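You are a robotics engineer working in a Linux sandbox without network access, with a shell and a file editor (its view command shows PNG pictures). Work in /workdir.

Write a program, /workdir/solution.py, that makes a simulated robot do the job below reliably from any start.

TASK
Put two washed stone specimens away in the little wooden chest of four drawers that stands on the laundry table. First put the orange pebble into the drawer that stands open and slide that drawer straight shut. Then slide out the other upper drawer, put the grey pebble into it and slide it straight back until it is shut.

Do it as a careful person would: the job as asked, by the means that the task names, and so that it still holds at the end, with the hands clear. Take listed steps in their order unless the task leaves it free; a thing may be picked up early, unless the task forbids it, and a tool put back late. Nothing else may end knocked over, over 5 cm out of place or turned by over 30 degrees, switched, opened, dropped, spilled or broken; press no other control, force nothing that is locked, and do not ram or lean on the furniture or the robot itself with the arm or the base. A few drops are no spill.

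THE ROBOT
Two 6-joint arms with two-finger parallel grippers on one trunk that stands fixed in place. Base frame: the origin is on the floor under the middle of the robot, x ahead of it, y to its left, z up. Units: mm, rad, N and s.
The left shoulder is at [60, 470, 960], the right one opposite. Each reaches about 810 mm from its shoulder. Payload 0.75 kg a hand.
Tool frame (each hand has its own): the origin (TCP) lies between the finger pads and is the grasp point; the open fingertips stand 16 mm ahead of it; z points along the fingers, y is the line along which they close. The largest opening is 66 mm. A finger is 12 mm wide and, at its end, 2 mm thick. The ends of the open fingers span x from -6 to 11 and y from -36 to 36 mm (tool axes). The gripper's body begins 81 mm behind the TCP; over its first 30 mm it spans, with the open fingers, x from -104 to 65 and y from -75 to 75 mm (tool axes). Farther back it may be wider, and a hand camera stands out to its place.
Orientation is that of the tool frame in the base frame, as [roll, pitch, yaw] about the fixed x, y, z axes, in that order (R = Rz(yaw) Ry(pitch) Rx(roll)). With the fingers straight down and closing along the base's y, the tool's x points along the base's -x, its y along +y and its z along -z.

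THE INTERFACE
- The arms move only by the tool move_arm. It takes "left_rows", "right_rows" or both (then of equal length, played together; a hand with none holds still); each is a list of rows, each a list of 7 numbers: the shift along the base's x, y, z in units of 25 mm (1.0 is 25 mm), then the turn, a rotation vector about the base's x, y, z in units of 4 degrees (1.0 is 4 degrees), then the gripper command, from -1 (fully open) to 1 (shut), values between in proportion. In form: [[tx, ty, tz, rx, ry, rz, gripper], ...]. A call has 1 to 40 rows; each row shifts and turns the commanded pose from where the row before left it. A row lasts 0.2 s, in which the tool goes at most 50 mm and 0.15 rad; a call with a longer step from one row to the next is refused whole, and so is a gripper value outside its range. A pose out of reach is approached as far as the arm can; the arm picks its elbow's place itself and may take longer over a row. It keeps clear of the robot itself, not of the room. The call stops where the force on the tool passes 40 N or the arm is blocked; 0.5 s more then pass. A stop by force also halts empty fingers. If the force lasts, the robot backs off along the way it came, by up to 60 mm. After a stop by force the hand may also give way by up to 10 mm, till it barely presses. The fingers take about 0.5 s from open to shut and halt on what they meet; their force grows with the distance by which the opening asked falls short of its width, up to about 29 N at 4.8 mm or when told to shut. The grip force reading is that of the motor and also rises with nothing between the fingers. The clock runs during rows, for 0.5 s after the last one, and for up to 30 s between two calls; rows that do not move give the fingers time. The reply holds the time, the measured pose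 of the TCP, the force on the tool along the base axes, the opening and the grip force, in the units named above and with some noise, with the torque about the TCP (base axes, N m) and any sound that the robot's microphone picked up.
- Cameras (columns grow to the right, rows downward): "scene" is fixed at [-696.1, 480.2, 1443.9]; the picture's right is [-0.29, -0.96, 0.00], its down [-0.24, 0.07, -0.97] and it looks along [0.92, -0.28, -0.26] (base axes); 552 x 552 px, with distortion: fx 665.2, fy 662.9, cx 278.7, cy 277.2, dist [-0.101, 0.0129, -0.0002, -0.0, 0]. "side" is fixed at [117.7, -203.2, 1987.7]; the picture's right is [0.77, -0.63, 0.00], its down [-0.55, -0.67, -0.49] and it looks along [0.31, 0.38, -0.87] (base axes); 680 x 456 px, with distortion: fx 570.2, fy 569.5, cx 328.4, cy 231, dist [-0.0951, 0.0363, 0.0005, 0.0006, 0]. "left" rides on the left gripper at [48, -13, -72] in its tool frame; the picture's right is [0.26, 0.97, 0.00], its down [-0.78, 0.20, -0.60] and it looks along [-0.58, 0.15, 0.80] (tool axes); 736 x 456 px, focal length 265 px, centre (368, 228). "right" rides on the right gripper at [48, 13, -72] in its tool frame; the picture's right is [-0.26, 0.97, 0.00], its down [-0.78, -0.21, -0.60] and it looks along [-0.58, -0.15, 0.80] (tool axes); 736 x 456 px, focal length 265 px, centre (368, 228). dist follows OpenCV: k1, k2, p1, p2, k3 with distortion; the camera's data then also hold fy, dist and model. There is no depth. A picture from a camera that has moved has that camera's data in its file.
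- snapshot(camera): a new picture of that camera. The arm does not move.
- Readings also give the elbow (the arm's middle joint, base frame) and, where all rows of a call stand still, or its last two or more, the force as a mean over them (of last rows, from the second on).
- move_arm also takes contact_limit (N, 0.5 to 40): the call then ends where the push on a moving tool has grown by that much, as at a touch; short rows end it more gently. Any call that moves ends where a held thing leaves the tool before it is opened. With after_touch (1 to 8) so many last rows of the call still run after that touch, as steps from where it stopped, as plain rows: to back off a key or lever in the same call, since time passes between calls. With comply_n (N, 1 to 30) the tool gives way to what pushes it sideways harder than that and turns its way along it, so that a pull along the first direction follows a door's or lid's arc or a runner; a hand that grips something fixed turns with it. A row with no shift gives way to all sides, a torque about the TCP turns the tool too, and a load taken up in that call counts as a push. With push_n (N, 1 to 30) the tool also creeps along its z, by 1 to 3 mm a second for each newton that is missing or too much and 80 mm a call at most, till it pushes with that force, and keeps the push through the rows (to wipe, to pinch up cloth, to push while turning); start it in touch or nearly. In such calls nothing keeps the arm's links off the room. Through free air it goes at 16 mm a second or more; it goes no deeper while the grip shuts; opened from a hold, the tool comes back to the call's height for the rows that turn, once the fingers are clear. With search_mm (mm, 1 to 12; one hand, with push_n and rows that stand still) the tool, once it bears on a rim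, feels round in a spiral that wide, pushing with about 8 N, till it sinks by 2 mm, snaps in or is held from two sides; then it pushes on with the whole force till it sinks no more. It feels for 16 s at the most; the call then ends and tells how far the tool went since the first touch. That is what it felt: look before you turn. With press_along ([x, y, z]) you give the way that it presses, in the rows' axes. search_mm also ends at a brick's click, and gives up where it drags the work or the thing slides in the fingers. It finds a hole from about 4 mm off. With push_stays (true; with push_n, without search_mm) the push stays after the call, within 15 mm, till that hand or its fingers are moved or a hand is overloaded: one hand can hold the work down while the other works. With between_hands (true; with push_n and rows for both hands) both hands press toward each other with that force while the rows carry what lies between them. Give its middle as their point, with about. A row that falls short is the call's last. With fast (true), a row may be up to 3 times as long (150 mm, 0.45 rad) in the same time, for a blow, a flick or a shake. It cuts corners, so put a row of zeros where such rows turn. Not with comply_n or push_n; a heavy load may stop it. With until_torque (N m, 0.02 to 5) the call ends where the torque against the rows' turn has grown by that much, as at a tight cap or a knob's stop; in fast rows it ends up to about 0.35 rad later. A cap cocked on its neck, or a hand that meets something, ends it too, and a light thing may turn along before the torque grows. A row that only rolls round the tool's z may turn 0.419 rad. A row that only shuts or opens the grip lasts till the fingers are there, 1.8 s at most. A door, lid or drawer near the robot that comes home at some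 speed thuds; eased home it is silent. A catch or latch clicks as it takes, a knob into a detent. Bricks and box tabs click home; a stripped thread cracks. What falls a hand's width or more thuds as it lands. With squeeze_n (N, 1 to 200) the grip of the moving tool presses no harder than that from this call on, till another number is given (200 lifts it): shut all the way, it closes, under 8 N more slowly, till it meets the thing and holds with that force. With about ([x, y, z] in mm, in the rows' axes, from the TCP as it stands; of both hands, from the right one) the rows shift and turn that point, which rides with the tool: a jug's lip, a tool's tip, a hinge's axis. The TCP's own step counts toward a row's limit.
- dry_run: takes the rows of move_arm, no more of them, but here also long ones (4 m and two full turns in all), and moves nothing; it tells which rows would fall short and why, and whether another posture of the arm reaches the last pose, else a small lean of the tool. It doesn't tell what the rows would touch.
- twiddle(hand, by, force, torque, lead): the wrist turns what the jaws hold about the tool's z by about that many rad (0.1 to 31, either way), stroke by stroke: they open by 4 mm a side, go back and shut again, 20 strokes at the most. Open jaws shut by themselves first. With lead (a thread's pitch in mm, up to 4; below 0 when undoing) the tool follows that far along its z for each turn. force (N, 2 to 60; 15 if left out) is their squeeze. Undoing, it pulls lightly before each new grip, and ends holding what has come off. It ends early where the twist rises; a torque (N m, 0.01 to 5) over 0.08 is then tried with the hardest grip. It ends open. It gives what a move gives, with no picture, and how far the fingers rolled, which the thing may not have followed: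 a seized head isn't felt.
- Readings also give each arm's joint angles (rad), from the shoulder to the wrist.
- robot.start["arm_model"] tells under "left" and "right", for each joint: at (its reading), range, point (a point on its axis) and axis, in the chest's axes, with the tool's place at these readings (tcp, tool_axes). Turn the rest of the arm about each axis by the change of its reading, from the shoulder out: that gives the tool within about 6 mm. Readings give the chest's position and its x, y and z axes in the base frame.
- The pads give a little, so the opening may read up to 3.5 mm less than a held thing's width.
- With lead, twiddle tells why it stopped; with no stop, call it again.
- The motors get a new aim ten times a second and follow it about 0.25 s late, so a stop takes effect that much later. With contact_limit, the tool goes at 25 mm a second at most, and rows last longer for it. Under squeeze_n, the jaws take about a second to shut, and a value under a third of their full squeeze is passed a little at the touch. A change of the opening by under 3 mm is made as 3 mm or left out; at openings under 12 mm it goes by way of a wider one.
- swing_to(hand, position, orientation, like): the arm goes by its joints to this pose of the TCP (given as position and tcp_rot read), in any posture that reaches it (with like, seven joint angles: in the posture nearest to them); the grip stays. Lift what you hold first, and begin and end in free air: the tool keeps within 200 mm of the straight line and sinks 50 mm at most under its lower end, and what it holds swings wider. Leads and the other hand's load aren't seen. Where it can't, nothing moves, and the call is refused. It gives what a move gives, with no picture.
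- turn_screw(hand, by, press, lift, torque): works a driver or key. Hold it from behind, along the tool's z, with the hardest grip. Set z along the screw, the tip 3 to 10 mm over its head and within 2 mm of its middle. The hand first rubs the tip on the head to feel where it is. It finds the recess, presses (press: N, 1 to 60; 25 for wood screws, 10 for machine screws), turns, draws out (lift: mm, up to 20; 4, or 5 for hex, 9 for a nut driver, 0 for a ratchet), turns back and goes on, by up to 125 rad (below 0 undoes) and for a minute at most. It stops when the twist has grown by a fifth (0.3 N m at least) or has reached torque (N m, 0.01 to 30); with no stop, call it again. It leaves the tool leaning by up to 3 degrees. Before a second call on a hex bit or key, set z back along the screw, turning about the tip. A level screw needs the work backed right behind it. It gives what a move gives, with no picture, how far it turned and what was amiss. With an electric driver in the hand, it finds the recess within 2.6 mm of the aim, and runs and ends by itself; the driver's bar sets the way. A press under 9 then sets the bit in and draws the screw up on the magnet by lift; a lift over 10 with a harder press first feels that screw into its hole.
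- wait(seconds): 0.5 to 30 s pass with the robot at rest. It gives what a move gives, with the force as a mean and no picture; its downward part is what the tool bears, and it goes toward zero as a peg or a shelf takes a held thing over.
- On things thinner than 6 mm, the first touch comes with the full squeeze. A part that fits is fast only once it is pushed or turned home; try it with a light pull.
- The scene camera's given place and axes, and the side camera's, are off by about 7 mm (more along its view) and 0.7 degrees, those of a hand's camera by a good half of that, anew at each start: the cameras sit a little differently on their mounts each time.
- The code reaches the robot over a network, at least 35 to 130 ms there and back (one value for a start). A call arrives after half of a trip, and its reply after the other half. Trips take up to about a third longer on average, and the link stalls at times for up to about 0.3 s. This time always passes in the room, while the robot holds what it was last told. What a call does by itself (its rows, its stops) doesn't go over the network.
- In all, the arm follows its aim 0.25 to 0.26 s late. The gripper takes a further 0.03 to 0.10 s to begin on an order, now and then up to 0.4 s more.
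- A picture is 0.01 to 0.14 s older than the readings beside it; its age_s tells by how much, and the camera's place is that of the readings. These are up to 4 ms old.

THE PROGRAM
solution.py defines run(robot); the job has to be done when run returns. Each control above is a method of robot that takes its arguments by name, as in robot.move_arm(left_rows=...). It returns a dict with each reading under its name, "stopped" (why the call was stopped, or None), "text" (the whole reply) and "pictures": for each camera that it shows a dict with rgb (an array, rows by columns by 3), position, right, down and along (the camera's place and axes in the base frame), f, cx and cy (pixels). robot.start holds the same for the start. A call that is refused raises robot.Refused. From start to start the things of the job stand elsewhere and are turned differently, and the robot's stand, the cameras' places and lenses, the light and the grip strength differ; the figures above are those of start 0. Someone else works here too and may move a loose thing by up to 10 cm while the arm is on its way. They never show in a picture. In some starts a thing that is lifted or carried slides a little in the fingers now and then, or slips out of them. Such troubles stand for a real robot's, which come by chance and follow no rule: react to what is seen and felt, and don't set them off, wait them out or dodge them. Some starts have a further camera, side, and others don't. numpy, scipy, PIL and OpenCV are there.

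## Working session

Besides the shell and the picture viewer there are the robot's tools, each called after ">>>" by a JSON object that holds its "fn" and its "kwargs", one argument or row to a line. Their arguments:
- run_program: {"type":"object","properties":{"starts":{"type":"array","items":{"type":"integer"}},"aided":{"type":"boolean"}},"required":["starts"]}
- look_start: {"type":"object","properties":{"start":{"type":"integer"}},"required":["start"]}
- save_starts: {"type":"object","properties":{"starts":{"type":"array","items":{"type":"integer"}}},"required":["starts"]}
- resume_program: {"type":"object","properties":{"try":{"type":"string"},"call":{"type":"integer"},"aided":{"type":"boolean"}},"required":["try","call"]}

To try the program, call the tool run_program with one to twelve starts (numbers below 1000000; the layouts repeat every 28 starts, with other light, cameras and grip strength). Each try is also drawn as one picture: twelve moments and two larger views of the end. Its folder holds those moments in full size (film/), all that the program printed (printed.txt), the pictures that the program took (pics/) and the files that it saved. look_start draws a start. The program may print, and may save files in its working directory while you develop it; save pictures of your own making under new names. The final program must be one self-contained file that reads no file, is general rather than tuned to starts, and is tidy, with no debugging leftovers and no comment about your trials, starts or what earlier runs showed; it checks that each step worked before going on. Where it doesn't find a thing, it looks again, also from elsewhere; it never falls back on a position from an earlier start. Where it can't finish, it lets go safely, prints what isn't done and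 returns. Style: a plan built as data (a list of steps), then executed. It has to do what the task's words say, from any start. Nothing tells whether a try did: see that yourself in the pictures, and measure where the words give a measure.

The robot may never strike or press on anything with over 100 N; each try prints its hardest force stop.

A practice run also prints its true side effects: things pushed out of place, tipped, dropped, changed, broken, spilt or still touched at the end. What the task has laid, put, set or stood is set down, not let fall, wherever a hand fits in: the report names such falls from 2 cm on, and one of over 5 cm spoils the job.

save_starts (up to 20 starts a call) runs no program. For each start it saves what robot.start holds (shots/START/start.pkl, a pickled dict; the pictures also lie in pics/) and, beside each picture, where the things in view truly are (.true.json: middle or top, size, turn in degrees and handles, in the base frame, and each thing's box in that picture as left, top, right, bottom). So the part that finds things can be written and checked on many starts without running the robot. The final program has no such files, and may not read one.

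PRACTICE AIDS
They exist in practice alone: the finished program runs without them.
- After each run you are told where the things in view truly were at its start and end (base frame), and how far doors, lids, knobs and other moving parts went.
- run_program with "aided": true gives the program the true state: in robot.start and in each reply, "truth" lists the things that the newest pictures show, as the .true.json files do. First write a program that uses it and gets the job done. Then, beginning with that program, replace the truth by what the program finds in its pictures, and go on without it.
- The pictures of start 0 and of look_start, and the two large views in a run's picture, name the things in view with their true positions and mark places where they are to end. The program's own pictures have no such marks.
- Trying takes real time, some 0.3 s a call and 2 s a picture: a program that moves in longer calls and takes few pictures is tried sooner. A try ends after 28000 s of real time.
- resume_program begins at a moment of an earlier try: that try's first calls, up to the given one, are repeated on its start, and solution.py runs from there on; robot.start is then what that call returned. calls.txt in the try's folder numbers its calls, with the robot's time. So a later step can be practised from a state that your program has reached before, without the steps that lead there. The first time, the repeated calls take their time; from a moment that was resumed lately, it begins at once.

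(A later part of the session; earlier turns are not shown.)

```bash
cd /workdir; cat src/90_job.py
```

```text
# -------------------------------------------------------------------------------------- the job

SURVEY = ((0.6, 0.9, 320), (0.85, 0.5, 250), (0.45, 0.7, 260))
CHEST_SEARCH = [(600, y) for y in (100, -150, 350)]
PEBBLE_SEARCH = [(x, y) for y in (100, -100, 300, -280) for x in (330, 520)]
ONE_DRAWER_OPEN = [(0, DRAWER_TRAVEL), (DRAWER_TRAVEL, 0), (0, 35), (35, 0)]
SCOUTING_LIMIT = 400.0
DRAWER_TOLERANCE, OVERTRAVEL, LEAST_OPENING = 2.5, 2.5, 42.0
TRIAL_STRIDE, DRAG_LIMIT, TIPPING = 15.0, 28.0, 2.5
PUSHING_DIP, PULLING_DIP = np.radians([6, 14])
LEAN, PRESS = 16.0, 40.0
EASY_FALL, FALL_LIMIT = 45.0, 54.0


class Job:
    """The steps of the job. Each checks its result and raises Trouble if it failed; it may then be repeated."""

    def __init__(self, robot):
        self.robot, self.estimate = robot, Estimate()
        self.arms = [Arm(robot, hand, self.estimate) for hand in SIDES]
        self.scout = self.arms[0]
        self.hints = {ORANGE: [], GREY: []}
        self.lifted, self.drawers, self.dragged = set(), {}, 0.0
        for arm in self.arms:
            self.note(arm.view(robot.start["pictures"][arm.hand]))

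    # Moving about

    def other(self, arm):
        return self.arms[1 - self.arms.index(arm)]

    def travel(self, arm, pose):
        end, lead_in = arm.joints(pose), []
        if arm.parked:
            turned_in = np.r_[max(arm.q[0], REST_WAIST), arm.q[1] - 0.1, arm.q[2:]]
            lead_in = [turned_in, rest_posture(max(end[0], REST_WAIST))]
            arm.parked = False
        arm.sweep(*lead_in, *plan_route(arm, self.other(arm), (lead_in or [arm.q])[-1], end))
        if np.abs(arm.q - end).max() > 0.05:
            arm.align()
            arm.sweep(*plan_route(arm, self.other(arm), arm.q, end))

    def park(self, arm):
        if not arm.parked:
            if arm.load is None:
                arm.set_opening(FULL_OPENING)
            drawn_in = rest_posture(max(arm.q[0], REST_WAIST))
            arm.sweep(*plan_route(arm, self.other(arm), arm.q, drawn_in), rest_posture(REST_WAIST))
            arm.parked = True

    def engage(self, arm):
        """Have the other arm make way for this one, whose errors are then measured on the chest."""
        self.park(self.other(arm))
        if not arm.calibrated:
            views = self.survey(arm, self.estimate.chest.p)
            arm.calibrated = self.estimate.absorb(views) or self.lock_chest(views, [self.estimate.openings])
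        if not arm.calibrated:
            self.find_chest(arm, [self.estimate.openings])

    # Looking

    def note(self, view):
        for pebble, hints in self.hints.items():
            hints += sightings(view, self.estimate.camera(view), pebble, self.estimate.table)[:3]
        return view

    def look(self, arm):
        return self.note(arm.view())

    def look_from(self, arm, target, tilt, heading, distance, roll=0.0):
        pose = viewpoint(arm, self.other(arm), target, tilt, heading, distance, roll)
        if pose is None:
            return None
        self.travel(arm, pose)
        return self.look(arm)

    def look_down_on(self, arm, place, distance, roll=0.0):
        return self.look_from(arm, place, 0.15, arm.bearing(place), distance, roll)

    def overlook(self, arm, drawer):
        """Go to where the hand's camera sees a drawer and the chest from above."""
        front = self.estimate.chest.outer([-30, DRAWER_Y[drawer] / 2, 100])
        lookout = viewpoint(arm, self.other(arm), front, 0.6, 0.6 * arm.bearing(front), 230)
        if lookout:
            self.travel(arm, lookout)

    def fixed_views(self):
        return [self.note(View(self.robot.snapshot(camera=name)["pictures"][name]))
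                for name in self.robot.start["pictures"] if name not in SIDES]

    def survey(self, arm, place):
        """Pictures from three sides of a chest that stands about there."""
        target = np.r_[place[:2], self.estimate.table + 80]
        views = [self.look_from(arm, target, tilt, share * arm.bearing(target), distance)
                 for tilt, share, distance in SURVEY]
        return [view for view in views if view]

    def lock_chest(self, views, states):
        """Match the chest afresh, wherever the pictures show it."""
        rivals = [self.estimate.supposing((*place, yaw), state)
                  for place, yaw, state in product(chest_guesses(views, self.estimate, 2), CHEST_YAWS, states)]
        return len(views) > 1 and bool(rivals) and self.estimate.absorb(views, rivals)

    def find_chest(self, arm, states):
        for place in chest_guesses(self.fixed_views(), self.estimate) + CHEST_SEARCH:
            self.estimate.put_chest(*place, 0)
            if self.lock_chest(self.survey(arm, place), states):
                arm.calibrated = True
                return
        raise Trouble("the chest was not found")

    def check_chest(self, arm):
        """Bring the chest's place up to date from where the hand is; if it is not there, seek it."""
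        if not self.estimate.absorb([self.look(arm)]):
            self.estimate.loosen_chest(6)
            if not self.estimate.absorb(self.survey(arm, self.estimate.chest.p)):
                self.find_chest(arm, [self.estimate.openings, (0, 0)] + ONE_DRAWER_OPEN)
            raise Trouble("the chest was not seen where it was expected")

    def forget(self, pebble, place):
        self.hints[pebble] = [hint for hint in self.hints[pebble]
                              if np.linalg.norm(hint.stone.centre - place) > 50]

    def leads(self, pebble, count):
        """Places where the pictures so far suggest that a pebble lies, the likeliest first."""
        for _ in range(count):
            hints = [hint for hint in self.hints[pebble] if hint.score > 0.2]
            if hints:
                yield max(hints, key=lambda hint: hint.score).stone.centre

    def places_to_search(self, pebble):
        yield from self.leads(pebble, 2)
        self.fixed_views()
        yield from self.leads(pebble, 3)
        for x, y in PEBBLE_SEARCH:
            yield np.array([x, y, self.estimate.table])
            yield from self.leads(pebble, 1)

    def spot(self, view, pebble, least_score):
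        """The pebble on the table, if a hand's picture shows all of it from near by."""
        camera = self.estimate.camera(view)
        return next((sighting for sighting in sightings(view, camera, pebble, self.estimate.table)
                     if sighting.score > least_score and sighting.whole
                     and np.linalg.norm(sighting.stone.centre - camera.p) < 380), None)

    def find_pebble(self, pebble):
        """Look where the pebble seems to be, then all over the table."""
        self.engage(self.scout)
        self.scout.set_opening(FULL_OPENING)
        for place in self.places_to_search(pebble):
            self.forget(pebble, place)
            view = self.look_down_on(self.scout, np.minimum(place, [np.inf, SCOUTING_LIMIT, np.inf]), 210)
            sighting = view and self.spot(view, pebble, 0.32)
            if sighting:
                return sighting
            self.forget(pebble, place)
        raise Trouble(f"the {pebble.name} was not found")

    def lies_in(self, arm, pebble, drawer):
        arm.set_opening(FULL_OPENING)
        floor = self.estimate.chest.outer([-22, DRAWER_Y[drawer], DRAWER_FLOOR + 15])
        for roll in (0, 2.4 * SIDES[arm.hand]):
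            view = self.look_down_on(arm, floor, 170, roll)
            if view:
                self.estimate.absorb([view])
        return True

    # Handling the pebbles

    def holder(self):
        return next((arm for arm in self.arms if arm.load), None)

    def grasp_for(self, arm, pebble, stone):
        grasp = plan_grasp(arm, stone, self.estimate)
        if grasp is None:
            raise Trouble(f"the {arm.hand} hand cannot get at the {pebble.name}")
        return grasp

    def close_in(self, arm, pebble, sighting):
        """Bring the hand over a pebble, looking at it anew on the way; gives the pebble and the grasp."""
        arm.set_opening(PEBBLE_OPENING)
        for distance in (80, 45):
            grasp = self.grasp_for(arm, pebble, sighting.stone)
            self.travel(arm, backed(grasp, distance))
            self.forget(pebble, sighting.stone.centre)
            nearer = self.spot(self.look(arm), pebble, 0.1)
            if nearer is None or np.linalg.norm(nearer.stone.centre - sighting.stone.centre) > 20:
                raise Trouble(f"the {pebble.name} is no longer where it was seen")
            if nearer.score > min(0.35, 0.7 * sighting.score):
                sighting = nearer
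        return sighting.stone, holding(pebble_hold(pebble.height), sighting.stone.centre, grasp.R)

    def pick(self, pebble, sighting, takers):
        """Take a pebble up, with one of these arms if they get at it; gives the arm that holds it."""
        arm = next((arm for arm in takers + self.arms if plan_grasp(arm, sighting.stone, self.estimate)), takers[0])
        self.engage(arm)
        stone, grasp = self.close_in(arm, pebble, sighting)
        self.hints[pebble] = [sighting]
        self.lifted.add(pebble)
        try:
            arm.glide(backed(grasp, 25), backed(grasp, 3), step=6)
            arm.settle(grasp)
            arm.open_to(0)
            if arm.opening < LEAST_PEBBLE_WIDTH:
                arm.open_to(PEBBLE_OPENING)
                raise Trouble(f"the fingers missed the {pebble.name}")
            arm.load, arm.taken_at = stone.inside(grasp), grasp
        finally:
            arm.back_out(way_up(grasp))
        if arm.load is None:
            raise Trouble(f"the {pebble.name} slipped out")
        return arm

    def let_go(self, arm, play):
        arm.load = None
        arm.open_to(arm.opening + play)

    def set_down(self, arm, pose):
        self.travel(arm, way_up(pose)[-1])
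        try:
            arm.glide(*way_up(pose)[-2::-1], step=5)
            self.let_go(arm, 20)
        finally:
            arm.back_out(way_up(pose))

    def move_aside(self, arm, pebble, takers):
        """Lay a held pebble on a bare part of the table, well off the chest, where these arms get at it."""
        middle = np.array([360, 50, self.estimate.table])
        view = self.look_down_on(arm, middle, 300)
        if view is None:
            raise Trouble("the table cannot be looked at")
        places = middle + corners(range(-90, 91, 30), range(-180, 181, 30), [0])
        roughness = [clutter(view, self.estimate.camera(view), place, 45) for place in places]
        for place in places[np.argsort(roughness)[:np.isfinite(roughness).sum() // 2]]:
            pose = plan_laying(arm, place)
            if pose and any(plan_grasp(taker, arm.load.inside(pose.inverse()), self.estimate) for taker in takers):
                self.hints[pebble] = [Sighting(arm.load.inside(pose.inverse()), 1.0, True)]
                return self.set_down(arm, pose)
        raise Trouble(f"there is no bare place for the {pebble.name}")

    def way_into(self, arm, drawer):
        self.check_chest(arm)
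        fall, way = plan_descent(arm, arm.load, drawer)
        if fall > FALL_LIMIT:
            self.set_down(arm, arm.taken_at)
            raise Trouble("the hand does not get far enough into the drawer")
        return way

    def lower_into(self, arm, drawer):
        self.overlook(arm, drawer)
        self.travel(arm, self.way_into(arm, drawer)[0])
        way = self.way_into(arm, drawer)
        arm.settle(way[0])
        try:
            arm.follow([arm.joints(pose) for pose in way[1::2] + way[-1:]], free=False)
            if arm.pose.p[2] - way[-1].p[2] < 12:
                self.let_go(arm, RELEASE_PLAY)
        finally:
            arm.back_out(way[::-2] + way[:1])
        if arm.load:
            self.set_down(arm, arm.taken_at)
            raise Trouble("the hand was held up on its way into the drawer")

    # Handling the drawers

    def knob_grip(self, drawer, dip):
        """An arm that reaches a drawer's knob, and its tool axes."""
        for arm in self.arms:
            axes = plan_knob(arm, drawer, dip)
            if axes is not None:
                self.engage(arm)
                return arm, axes
        raise Trouble("no hand reaches the knob")

    def measure_drawer(self, arm, drawer, knob):
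        """Find how far a drawer is open now that its knob was left at a place, and how the chest has moved."""
        before, openings = self.estimate.copy(), np.linspace(0, DRAWER_TRAVEL, 12)
        places = [before.chest.outer(knob_middle(drawer, opening)) for opening in openings]
        rivals = [before.slid(drawer, opening, place) for opening, place in zip(openings, places)]
        rivals += [before.slid(drawer, opening, knob) for opening, place in zip(openings, places)
                   if 5 < np.linalg.norm(place - knob) < 25]
        self.overlook(arm, drawer)
        if not self.estimate.absorb([self.look(arm)], rivals):
            self.find_chest(arm, [rival.openings for rival in rivals[:len(openings):2]])
        self.dragged += before.chest.inner(self.estimate.chest.p)[0]

    @contextmanager
    def knob_held(self, arm, axes, drawer):
        def at_knob(distance):
            return knob_pose(self.estimate.chest, drawer, self.estimate.openings[drawer] + distance, axes)

        arm.set_opening(KNOB_OPENING)
        self.travel(arm, at_knob(50).shifted(10 * UP))
        self.check_chest(arm)
        try:
            arm.glide(at_knob(25), at_knob(0), step=6)
            arm.settle(at_knob(0))
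            arm.open_to(0)
            yield
        finally:
            relaxed, outward = arm.pose.shifted((at_knob(0).p - arm.pose.p) * UP), -self.estimate.chest.R[:, 0]
            arm.glide(relaxed, free=False)
            arm.open_to(KNOB_OPENING)
            arm.back_out([relaxed, relaxed.shifted(25 * outward), relaxed.shifted(45 * outward + 8 * UP)])
            self.measure_drawer(arm, drawer, relaxed.outer(KNOB_HOLD))

    def move_knob(self, arm, axes, drawer, way, lean):
        """Move a knob so far out or in, bearing down by aiming so far below it; tells if the chest stayed upright."""
        def aim_at(part):
            pose = knob_pose(self.estimate.chest, drawer, self.estimate.openings[drawer] + part, axes)
            arm.glide(pose.shifted(-lean * UP), step=3, free=False)
            return self.estimate.chest.R.T @ (taken.p - arm.pose.p)

        with self.knob_held(arm, axes, drawer):
            taken, lag = arm.pose, 0.0
            parts = np.r_[np.sign(way), np.linspace(0, way, int(abs(way) / 8) + 2)[1:]]
            for last, part in zip(np.r_[0, parts], parts):
                if not KNOB_RADIUS < arm.opening < 3 * KNOB_RADIUS:
                    raise Trouble("the fingers do not hold the knob")
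                gone, _, sunk = aim_at(part + lag)
                if way > 0 and sunk > TIPPING:
                    aim_at(last - sunk)
                    return False
                lag = np.clip(part + lag - gone, -4, 4)
        return True

    def slide(self, arm, axes, drawer, goal):
        """Move a drawer toward an opening: a short way first, to see that the light chest stays where it is."""
        lean, stride = LEAN, TRIAL_STRIDE
        for _ in range(7):
            opening = self.estimate.openings[drawer]
            if abs(goal - opening) < DRAWER_TOLERANCE or self.dragged * np.sign(opening - goal) > DRAG_LIMIT:
                return
            way = np.clip((goal or -OVERTRAVEL) - opening, -stride, stride)
            if not self.move_knob(arm, axes, drawer, way, lean):
                lean, stride = 0.8 * lean, TRIAL_STRIDE
            elif (self.estimate.openings[drawer] - opening) / way < 0.6:
                lean, stride = 1.3 * lean, TRIAL_STRIDE
            else:
                stride = DRAWER_TRAVEL

    @contextmanager
    def chest_steadied(self, helper, drawer):
        """Have a hand press on the chest's top, if it gets there."""
        if plan_press(helper, drawer):
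            self.engage(helper)
        pose = plan_press(helper, drawer)
        if pose is None:
            self.park(helper)
            yield
            return
        above = backed(pose, 25).shifted(30 * UP)
        helper.set_opening(0)
        self.travel(helper, above)
        try:
            helper.glide(pose.shifted(12 * UP), pose.shifted(3 * UP), step=5)
            helper.send(line(helper.command, helper.command.shifted(-PRESS * UP), 4))
            yield
        finally:
            helper.back_out([pose, pose.shifted(12 * UP), above])

    # The steps

    def survey_chest(self):
        self.find_chest(self.scout, ONE_DRAWER_OPEN)
        first = int(np.argmax(self.estimate.openings))
        self.drawers = {"open": first, "other": 1 - first}

    def stow(self, pebble, which):
        drawer = self.drawers[which]
        typical = Stone(pebble_hold(pebble.height), np.diag([pebble.width, pebble.width, pebble.height]) ** 2 / 4)
        falls = {arm: plan_descent(arm, typical, drawer)[0] for arm in self.arms}
        placers = [arm for arm in self.arms if falls[arm] <= max(EASY_FALL, min(falls.values()))]
        arm = self.holder() or self.pick(pebble, self.find_pebble(pebble), placers)
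        if arm not in placers:
            self.move_aside(arm, pebble, placers)
            arm = self.pick(pebble, self.find_pebble(pebble), placers)
        self.lower_into(arm, drawer)
        if not self.lies_in(arm, pebble, drawer):
            raise Trouble(f"the {pebble.name} is not seen in the drawer")

    def make_room(self, pebble, which):
        """Move a pebble aside if no hand would get at it with that drawer out."""
        drawer = self.drawers[which]
        if not self.holder():
            sighting = self.find_pebble(pebble)
            knob = self.estimate.chest.outer(knob_middle(drawer, DRAWER_TRAVEL + 20))
            opened = self.estimate.slid(drawer, DRAWER_TRAVEL, knob)
            if any(plan_grasp(arm, sighting.stone, opened) for arm in self.arms):
                return
            self.pick(pebble, sighting, self.arms)
        self.move_aside(self.holder(), pebble, [self.holder()])

    def shut(self, which):
        drawer = self.drawers[which]
        self.slide(*self.knob_grip(drawer, PUSHING_DIP), drawer, 0)
        if self.estimate.openings[drawer] > DRAWER_TOLERANCE:
            raise Trouble("the drawer does not shut")

    def slide_out(self, which):
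        drawer = self.drawers[which]
        arm, axes = self.knob_grip(drawer, PULLING_DIP)
        with self.chest_steadied(self.other(arm), drawer):
            self.slide(arm, axes, drawer, DRAWER_TRAVEL)
        if self.estimate.openings[drawer] < LEAST_OPENING:
            raise Trouble("the drawer does not slide out")

    def rest(self):
        for arm in self.arms:
            if arm.load:
                self.set_down(arm, arm.taken_at)
            self.park(arm)


PLAN = [
    ("find the chest and its open drawer", Job.survey_chest, ()),
    ("put the orange pebble into the open drawer", Job.stow, (ORANGE, "open")),
    ("slide that drawer shut", Job.shut, ("open",)),
    ("see that the grey pebble is out of the other drawer's way", Job.make_room, (GREY, "other")),
    ("slide out the other upper drawer", Job.slide_out, ("other",)),
    ("put the grey pebble into it", Job.stow, (GREY, "other")),
    ("slide it shut", Job.shut, ("other",)),
    ("take the hands clear", Job.rest, ()),
]
ATTEMPTS = 7


def carry_out(job, name, step, arguments):
    """Repeat a step till it works, a few times at most; tells whether it did."""
    for _ in range(ATTEMPTS):
        try:
            step(job, *arguments)
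            return True
        except (Trouble, job.robot.Refused) as trouble:
            print(f"{name}: {trouble}")
            for arm in job.arms:
                arm.command = None
    return False


def run(robot):
    job = Job(robot)
    for index, entry in enumerate(PLAN):
        if not carry_out(job, *entry):
            undone = PLAN[index:-1] if carry_out(job, *PLAN[-1]) else PLAN[index:]
            if undone:
                print("Not done: " + "; ".join(name for name, _, _ in undone))
                return
    print("Done: both pebbles are in their drawers, and the drawers are shut.")
```

```bash
cd /workdir; cat src/40_estimate.py src/50_finding.py
```

```text
# -------------------------------------------------------- where the chest and the hands truly are

CHEST, OPENINGS, WOBBLE = slice(0, 4), slice(4, 6), slice(24, 30)
ARM_ERRORS = {"left": slice(6, 15), "right": slice(15, 24)}
ARM_SPREAD = np.r_[np.radians([1.5, 0.8, 0.8, 3.5, 1.5, 2.5]), 4, 4, 4]


class Estimate:
    """A Kalman filter fed with the chest's outline in the pictures.

    Its state is the chest's place and yaw, how far each upper drawer is open, each arm's joint
    offsets and base shift, and the error of the one picture at hand.
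    """

    def __init__(self):
        self.state = np.zeros(30)
        self.state[2] = TABLE_HEIGHT
        self.covariance = np.diag(np.r_[1, 1, 4, 0.01, 0.1, 0.1, ARM_SPREAD, ARM_SPREAD, np.ones(6)] ** 2)
        self.mounts = {}

    @property
    def chest(self):
        return Pose(self.state[:3].copy(), rotation(UP * self.state[3]))

    @property
    def yaw(self):
        return self.state[3]

    @property
    def table(self):
        return self.state[2]

    @property
    def openings(self):
        return self.state[OPENINGS].copy()

    def copy(self):
        twin = Estimate()
        twin.take(self)
        return twin

    def take(self, other):
        self.state, self.covariance, self.mounts = other.state.copy(), other.covariance.copy(), other.mounts

    def reset(self, indices, values, spreads):
        self.state[indices] = values
        self.covariance[indices, :] = self.covariance[:, indices] = 0
        self.covariance[indices, indices] = np.square(spreads)

    def put_chest(self, x, y, yaw):
        self.reset([0, 1, 3], [x, y, yaw], [20, 20, 0.12])

    def put_drawer(self, drawer, opening, spread=1.5):
        self.reset([OPENINGS.start + drawer], [opening], [spread])

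    def loosen_chest(self, spread):
        self.covariance[[0, 1, 3], [0, 1, 3]] += np.array([spread, spread, spread / 150]) ** 2

    def supposing(self, place, openings):
        """A copy that has the chest roughly at a place (x, y, yaw), and its drawers open by so much."""
        rival = self.copy()
        rival.put_chest(*place)
        for drawer, opening in enumerate(openings):
            rival.put_drawer(drawer, opening, 4 if opening else 0.5)
        return rival

    def slid(self, drawer, opening, knob):
        """A copy in which a drawer is open by so much, and the chest has followed its knob for the rest."""
        rival = self.copy()
        rival.state[:2] += (knob - self.chest.outer(knob_middle(drawer, opening)))[:2]
        rival.put_drawer(drawer, opening, 4)
        rival.loosen_chest(4)
        return rival

    def tool(self, hand, q):
        """The true pose of a tool when its joints read q."""
        errors = self.state[ARM_ERRORS[hand]]
        return forward(hand, q + errors[:6])[0].shifted(errors[6:])

    def joints(self, hand, tool):
        """What the joints read when the tool truly has this pose."""
        errors = self.state[ARM_ERRORS[hand]]
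        return inverse(hand, tool.shifted(-errors[6:])) - errors[:6]

    def camera(self, view):
        return self.tool(view.hand, view.q) @ self.mounts[view.hand] if view.hand else view.camera

    def camera_at_chest(self, view):
        """The camera's pose in the chest's frame, and how it changes with the state."""
        chest, camera, slopes = self.chest, self.camera(view), np.zeros((6, len(self.state)))
        if view.hand:
            block = ARM_ERRORS[view.hand]
            errors = self.state[block]
            _, axes, points = forward(view.hand, view.q + errors[:6])
            slopes[:, block] = np.c_[np.c_[np.cross(axes, camera.p - errors[6:] - points), axes].T, np.eye(6, 3)]
        slopes[:, CHEST] = -np.c_[np.eye(6, 3), np.r_[np.cross(UP, camera.p - chest.p), UP]]
        slopes[:, WOBBLE] = np.eye(6)
        return chest.inverse() @ camera.nudged(self.state[WOBBLE]), np.kron(np.eye(2), chest.R.T) @ slopes

    def absorb(self, views, rivals=None):
        """Take in pictures if the chest can be matched in all of them; tells whether it could.

        With rival estimates to start from, the one that matches best is taken on.
        """
        best, lead = None, 0
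        for rival in rivals or [self]:
            trial, total = rival.copy(), 0
            for view in views:
                total += trial.match(view)
                if total < 0:
                    break
            if total > lead:
                best, lead = trial, total
        if best:
            self.take(best)
        return best is not None

    def match(self, view):
        """Update by a picture; gives by how many outline points it agrees, endlessly few if it does not."""
        trials = [self.copy(), self.copy()]
        counts = [trial.fit(view, search) for trial, search in zip(trials, (False, True))]
        best = int(np.argmax([agree - differ for agree, differ in counts]))
        agree, differ = counts[best]
        self.take(trials[best])
        return agree - differ if agree >= max(60, 1.5 * differ) else -np.inf

    def fit(self, view, search):
        """Update by a picture; gives how many outline points then agree with it, and how many do not."""
        wobble = (0.7, 0.003) if view.hand else (8, 0.012)
        self.reset(np.r_[WOBBLE], 0, np.repeat(wobble, 3))
        self.loosen_chest(0.5)
        before, stiffness = self.state.copy(), np.linalg.inv(self.covariance)
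        if search:
            camera, slopes = self.camera_at_chest(view)
            spread = np.diag(slopes @ self.covariance @ slopes.T)
            doubt = np.sqrt(spread[:3].max() / (camera.p @ camera.p) + spread[3:].max())
            turn = turn_onto_wood(view, camera, self.openings, min(0.04 + 4 * doubt, 0.45))
            self.state[WOBBLE.start + 3:] = self.chest.R @ turn
        for reach in (24, 24, 16, 10, 6, 4, 3, 3)[0 if search else 2:]:
            openings = self.openings
            edges = chest_edges(view, self.camera_at_chest(view)[0], openings, reach)
            if edges is None:
                return 0, 0
            slides = edges.drawer[:, None] == [0, 1]
            for _ in range(3):
                camera, slopes = self.camera_at_chest(view)
                points = edges.points - np.outer(slides @ (self.openings - openings), X_AXIS)
                errors, by_camera = edge_errors(view, camera, points, edges.normals, edges.found)
                jacobian = by_camera @ slopes
                jacobian[:, OPENINGS] = by_camera[:, :1] * slides
                weighted = jacobian.T * edges.sure * edge_weights(errors, reach)
                information = weighted @ jacobian + stiffness
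                self.state += np.linalg.solve(information, weighted @ errors - stiffness @ (self.state - before))
        self.covariance = np.linalg.inv(information)
        agree = edges.sure & (np.abs(errors) < 1.5)
        return agree.sum(), np.where(edges.faint, 0.3, 1)[~agree].sum()


# ------------------------------------------------------------------------------- finding the things

WORK_LOW, WORK_HIGH = np.array([150.0, -380.0]), np.array([740.0, 580.0])
CHEST_YAWS = (0.0, -0.35, 0.35)


def chest_guesses(views, estimate, count=3):
    """Places (x, y) on the table where the chest's shape best covers wood in the pictures."""
    places = corners(*(np.arange(low, high, 14) for low, high in zip(WORK_LOW + [150, 0], WORK_HIGH)),
                     [estimate.table])
    box = chest_parts((0, 0))[0].points
    filling = corners((10, 75), np.linspace(-100, 100, 6), np.linspace(12, 138, 4))
    scores = np.zeros((len(CHEST_YAWS), len(places)))
    for view, (index, yaw) in product(views, enumerate(CHEST_YAWS)):
        camera, turn, wood = estimate.camera(view), rotation(UP * yaw), view.wood * view.clear
        local = camera.inner(places[:, None] + filling @ turn.T)
        outline = view.pixels(camera.inner(places[:, None] + box @ turn.T))
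        low, high = outline.min(1), outline.max(1)
        area = 0.8 * (high - low).prod(1) + 1
        shared = area * (sample(wood, view.pixels(local)) * view.shows(local)).mean(1)
        (left, top), (right, bottom) = (np.clip(edge, 0, view.size).astype(int).T
                                        for edge in (low - (high - low) / 5, high + (high - low) / 5))
        sums = cv2.integral(wood)
        around = sums[bottom, right] - sums[top, right] - sums[bottom, left] + sums[top, left]
        scores[index] += (0.5 if view.hand else 1) * shared / (area + np.maximum(around - shared, 0))
    guesses, scores = [], scores.max(0)
    while len(guesses) < count and scores.max() > 0.15:
        best = places[scores.argmax()]
        guesses.append(best[:2])
        scores[np.linalg.norm(places - best, axis=1) < 120] = 0
    return guesses


def orange_tint(view):
    hue = 1 - ramp(view.yellowness - view.redness, 0.15, 0.3)
    return ((view.redness + view.yellowness) / 0.6 * hue * ramp(view.yellowness, 0, 0.1)
            * ramp(view.light, -2.2, -1.8))


def grey_tint(view):
    blueness = -view.redness - view.yellowness - 0.06 * view.light
    usable = (view.light > -1.6) & (np.abs(blueness) < 0.3) & (view.clear > 0)
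    small = np.where(usable, 128 + 400 * blueness, 128).astype(np.uint8)[::4, ::4]
    ground = cv2.resize(cv2.medianBlur(small, 41).astype(np.float32), tuple(view.size))
    excess = np.clip(blueness - (ground - 128) / 400, -0.05, 1)
    return cv2.GaussianBlur(excess, (0, 0), 1.0) / 0.12 * (view.light > -1.8)


@dataclass(frozen=True)
class Pebble:
    name: str
    tint: object
    width: float
    height: float


ORANGE = Pebble("orange pebble", orange_tint, 34.5, 20.0)
GREY = Pebble("grey pebble", grey_tint, 32.5, 28.0)


class Stone(NamedTuple):
    """A pebble as an ellipsoid: its centre, and its squared half axes as a matrix."""
    centre: np.ndarray
    shape: np.ndarray

    def width(self, direction):
        return 2 * np.sqrt(direction @ self.shape @ direction)

    def points(self):
        directions = box_skin(-np.ones(3), np.ones(3), 0.7)
        directions /= np.linalg.norm(directions, axis=1, keepdims=True)
        return self.centre + directions @ np.linalg.cholesky(self.shape).T

    def inside(self, pose):
        return Stone(pose.inner(self.centre), pose.R.T @ self.shape @ pose.R)


class Sighting(NamedTuple):
    stone: Stone
    score: float
    whole: bool


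def patches(mask, least=20):
    """Convex outlines of the patches of a mask."""
    mask = cv2.morphologyEx(mask.astype(np.uint8), cv2.MORPH_OPEN, np.ones((3, 3), np.uint8))
    outlines = cv2.findContours(mask, cv2.RETR_LIST, cv2.CHAIN_APPROX_SIMPLE)[0]
    return [cv2.convexHull(outline)[:, 0] for outline in outlines
            if -cv2.contourArea(outline, oriented=True) >= least]


def ellipsoid(view, camera, outline, level, height):
    """Centre and squared half axes (a matrix) of a lying, rounded thing with its middle at a level."""
    rays = view.rays(outline) @ camera.R.T
    ray = unit(rays.mean(0))
    if ray[2] > -0.15:
        return None
    across = unit(np.cross(UP, ray) + 1e-9 * X_AXIS)
    basis = np.array([across, np.cross(ray, across)])
    distance = (level - camera.p[2]) / ray[2]
    moments = cv2.moments((rays @ basis.T / (rays @ ray)[:, None] * distance).astype(np.float32))
    if distance < 30 or moments["m00"] < 1:
        return None
    ray = ray * distance + np.array([moments["m10"], moments["m01"]]) @ basis / moments["m00"]
    seen = 4 * np.array([[moments["mu20"], moments["mu11"]], [moments["mu11"], moments["mu02"]]]) / moments["m00"]
    unfold = np.linalg.inv(basis[:, :2])
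    shape = np.diag([0, 0, height ** 2 / 4])
    squares, axes = np.linalg.eigh(unfold @ (seen - basis @ shape @ basis.T) @ unfold.T)
    shape[:2, :2] = axes * np.clip(squares, 12 ** 2, 22 ** 2) @ axes.T
    return camera.p + ray * (level - camera.p[2]) / ray[2], shape, seen, basis


def sightings(view, camera, pebble, floor):
    """What looks like this pebble lying on a floor at that height, the likeliest first."""
    tint, found = pebble.tint(view), []
    for outline in patches((tint > 0.45) & (view.clear > 0)):
        thing = ellipsoid(view, camera, outline, floor + pebble.height / 2, pebble.height)
        if thing is None or (thing[0][:2] < WORK_LOW).any() or (thing[0][:2] > WORK_HIGH).any():
            continue
        centre, shape, seen, basis = thing
        expected = basis @ np.diag([pebble.width, pebble.width, pebble.height]) ** 2 @ basis.T / 4
        ratios = np.sqrt(np.abs(np.linalg.eigvals(np.linalg.solve(expected, seen))))
        if ratios.min() < 0.35 or ratios.max() > 1.5:
            continue
        body, halo, near = (np.zeros(tint.shape, np.uint8) for _ in range(3))
        for image, scale in ((body, 1), (near, 1.2), (halo, 1.7)):
            fill_hull(image, outline.mean(0) + (outline - outline.mean(0)) * scale)
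        body, near, halo = body > 0, near > 0, (halo > near) & (view.clear > 0)
        if not halo.any():
            continue
        strength = np.median(tint[body])
        score = (np.exp(-2 * np.sum(np.log(ratios) ** 2) - np.log(max(strength, 0.01)) ** 2)
                 * np.mean(np.abs(tint[halo]) < 0.45) * np.mean(tint[body] > 0.45)
                 * ramp(np.percentile(view.light[halo], 75), -1.6, -1.0))
        whole = view.clear[near].min() > 0 and outline.min() > 2 and (outline < view.size - 3).all()
        found.append(Sighting(Stone(centre, shape), float(score), bool(whole)))
    return sorted(found, key=lambda sighting: -sighting.score)


def clutter(view, camera, place, radius):
    """How uneven the table looks round a place; endlessly so if the picture does not show it."""
    across = np.linspace(-radius, radius, 21)
    local = camera.inner(place + corners(across, across, [0])).reshape(21, 21, 3)
    if view.shows(local).mean() < 0.95:
        return np.inf
    pixels = view.pixels(local)
    return sum(weight * np.abs(cv2.Laplacian(sample(image, pixels), -1)).mean()
               for weight, image in ((1, view.light), (2, view.redness), (2, view.yellowness)))
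```

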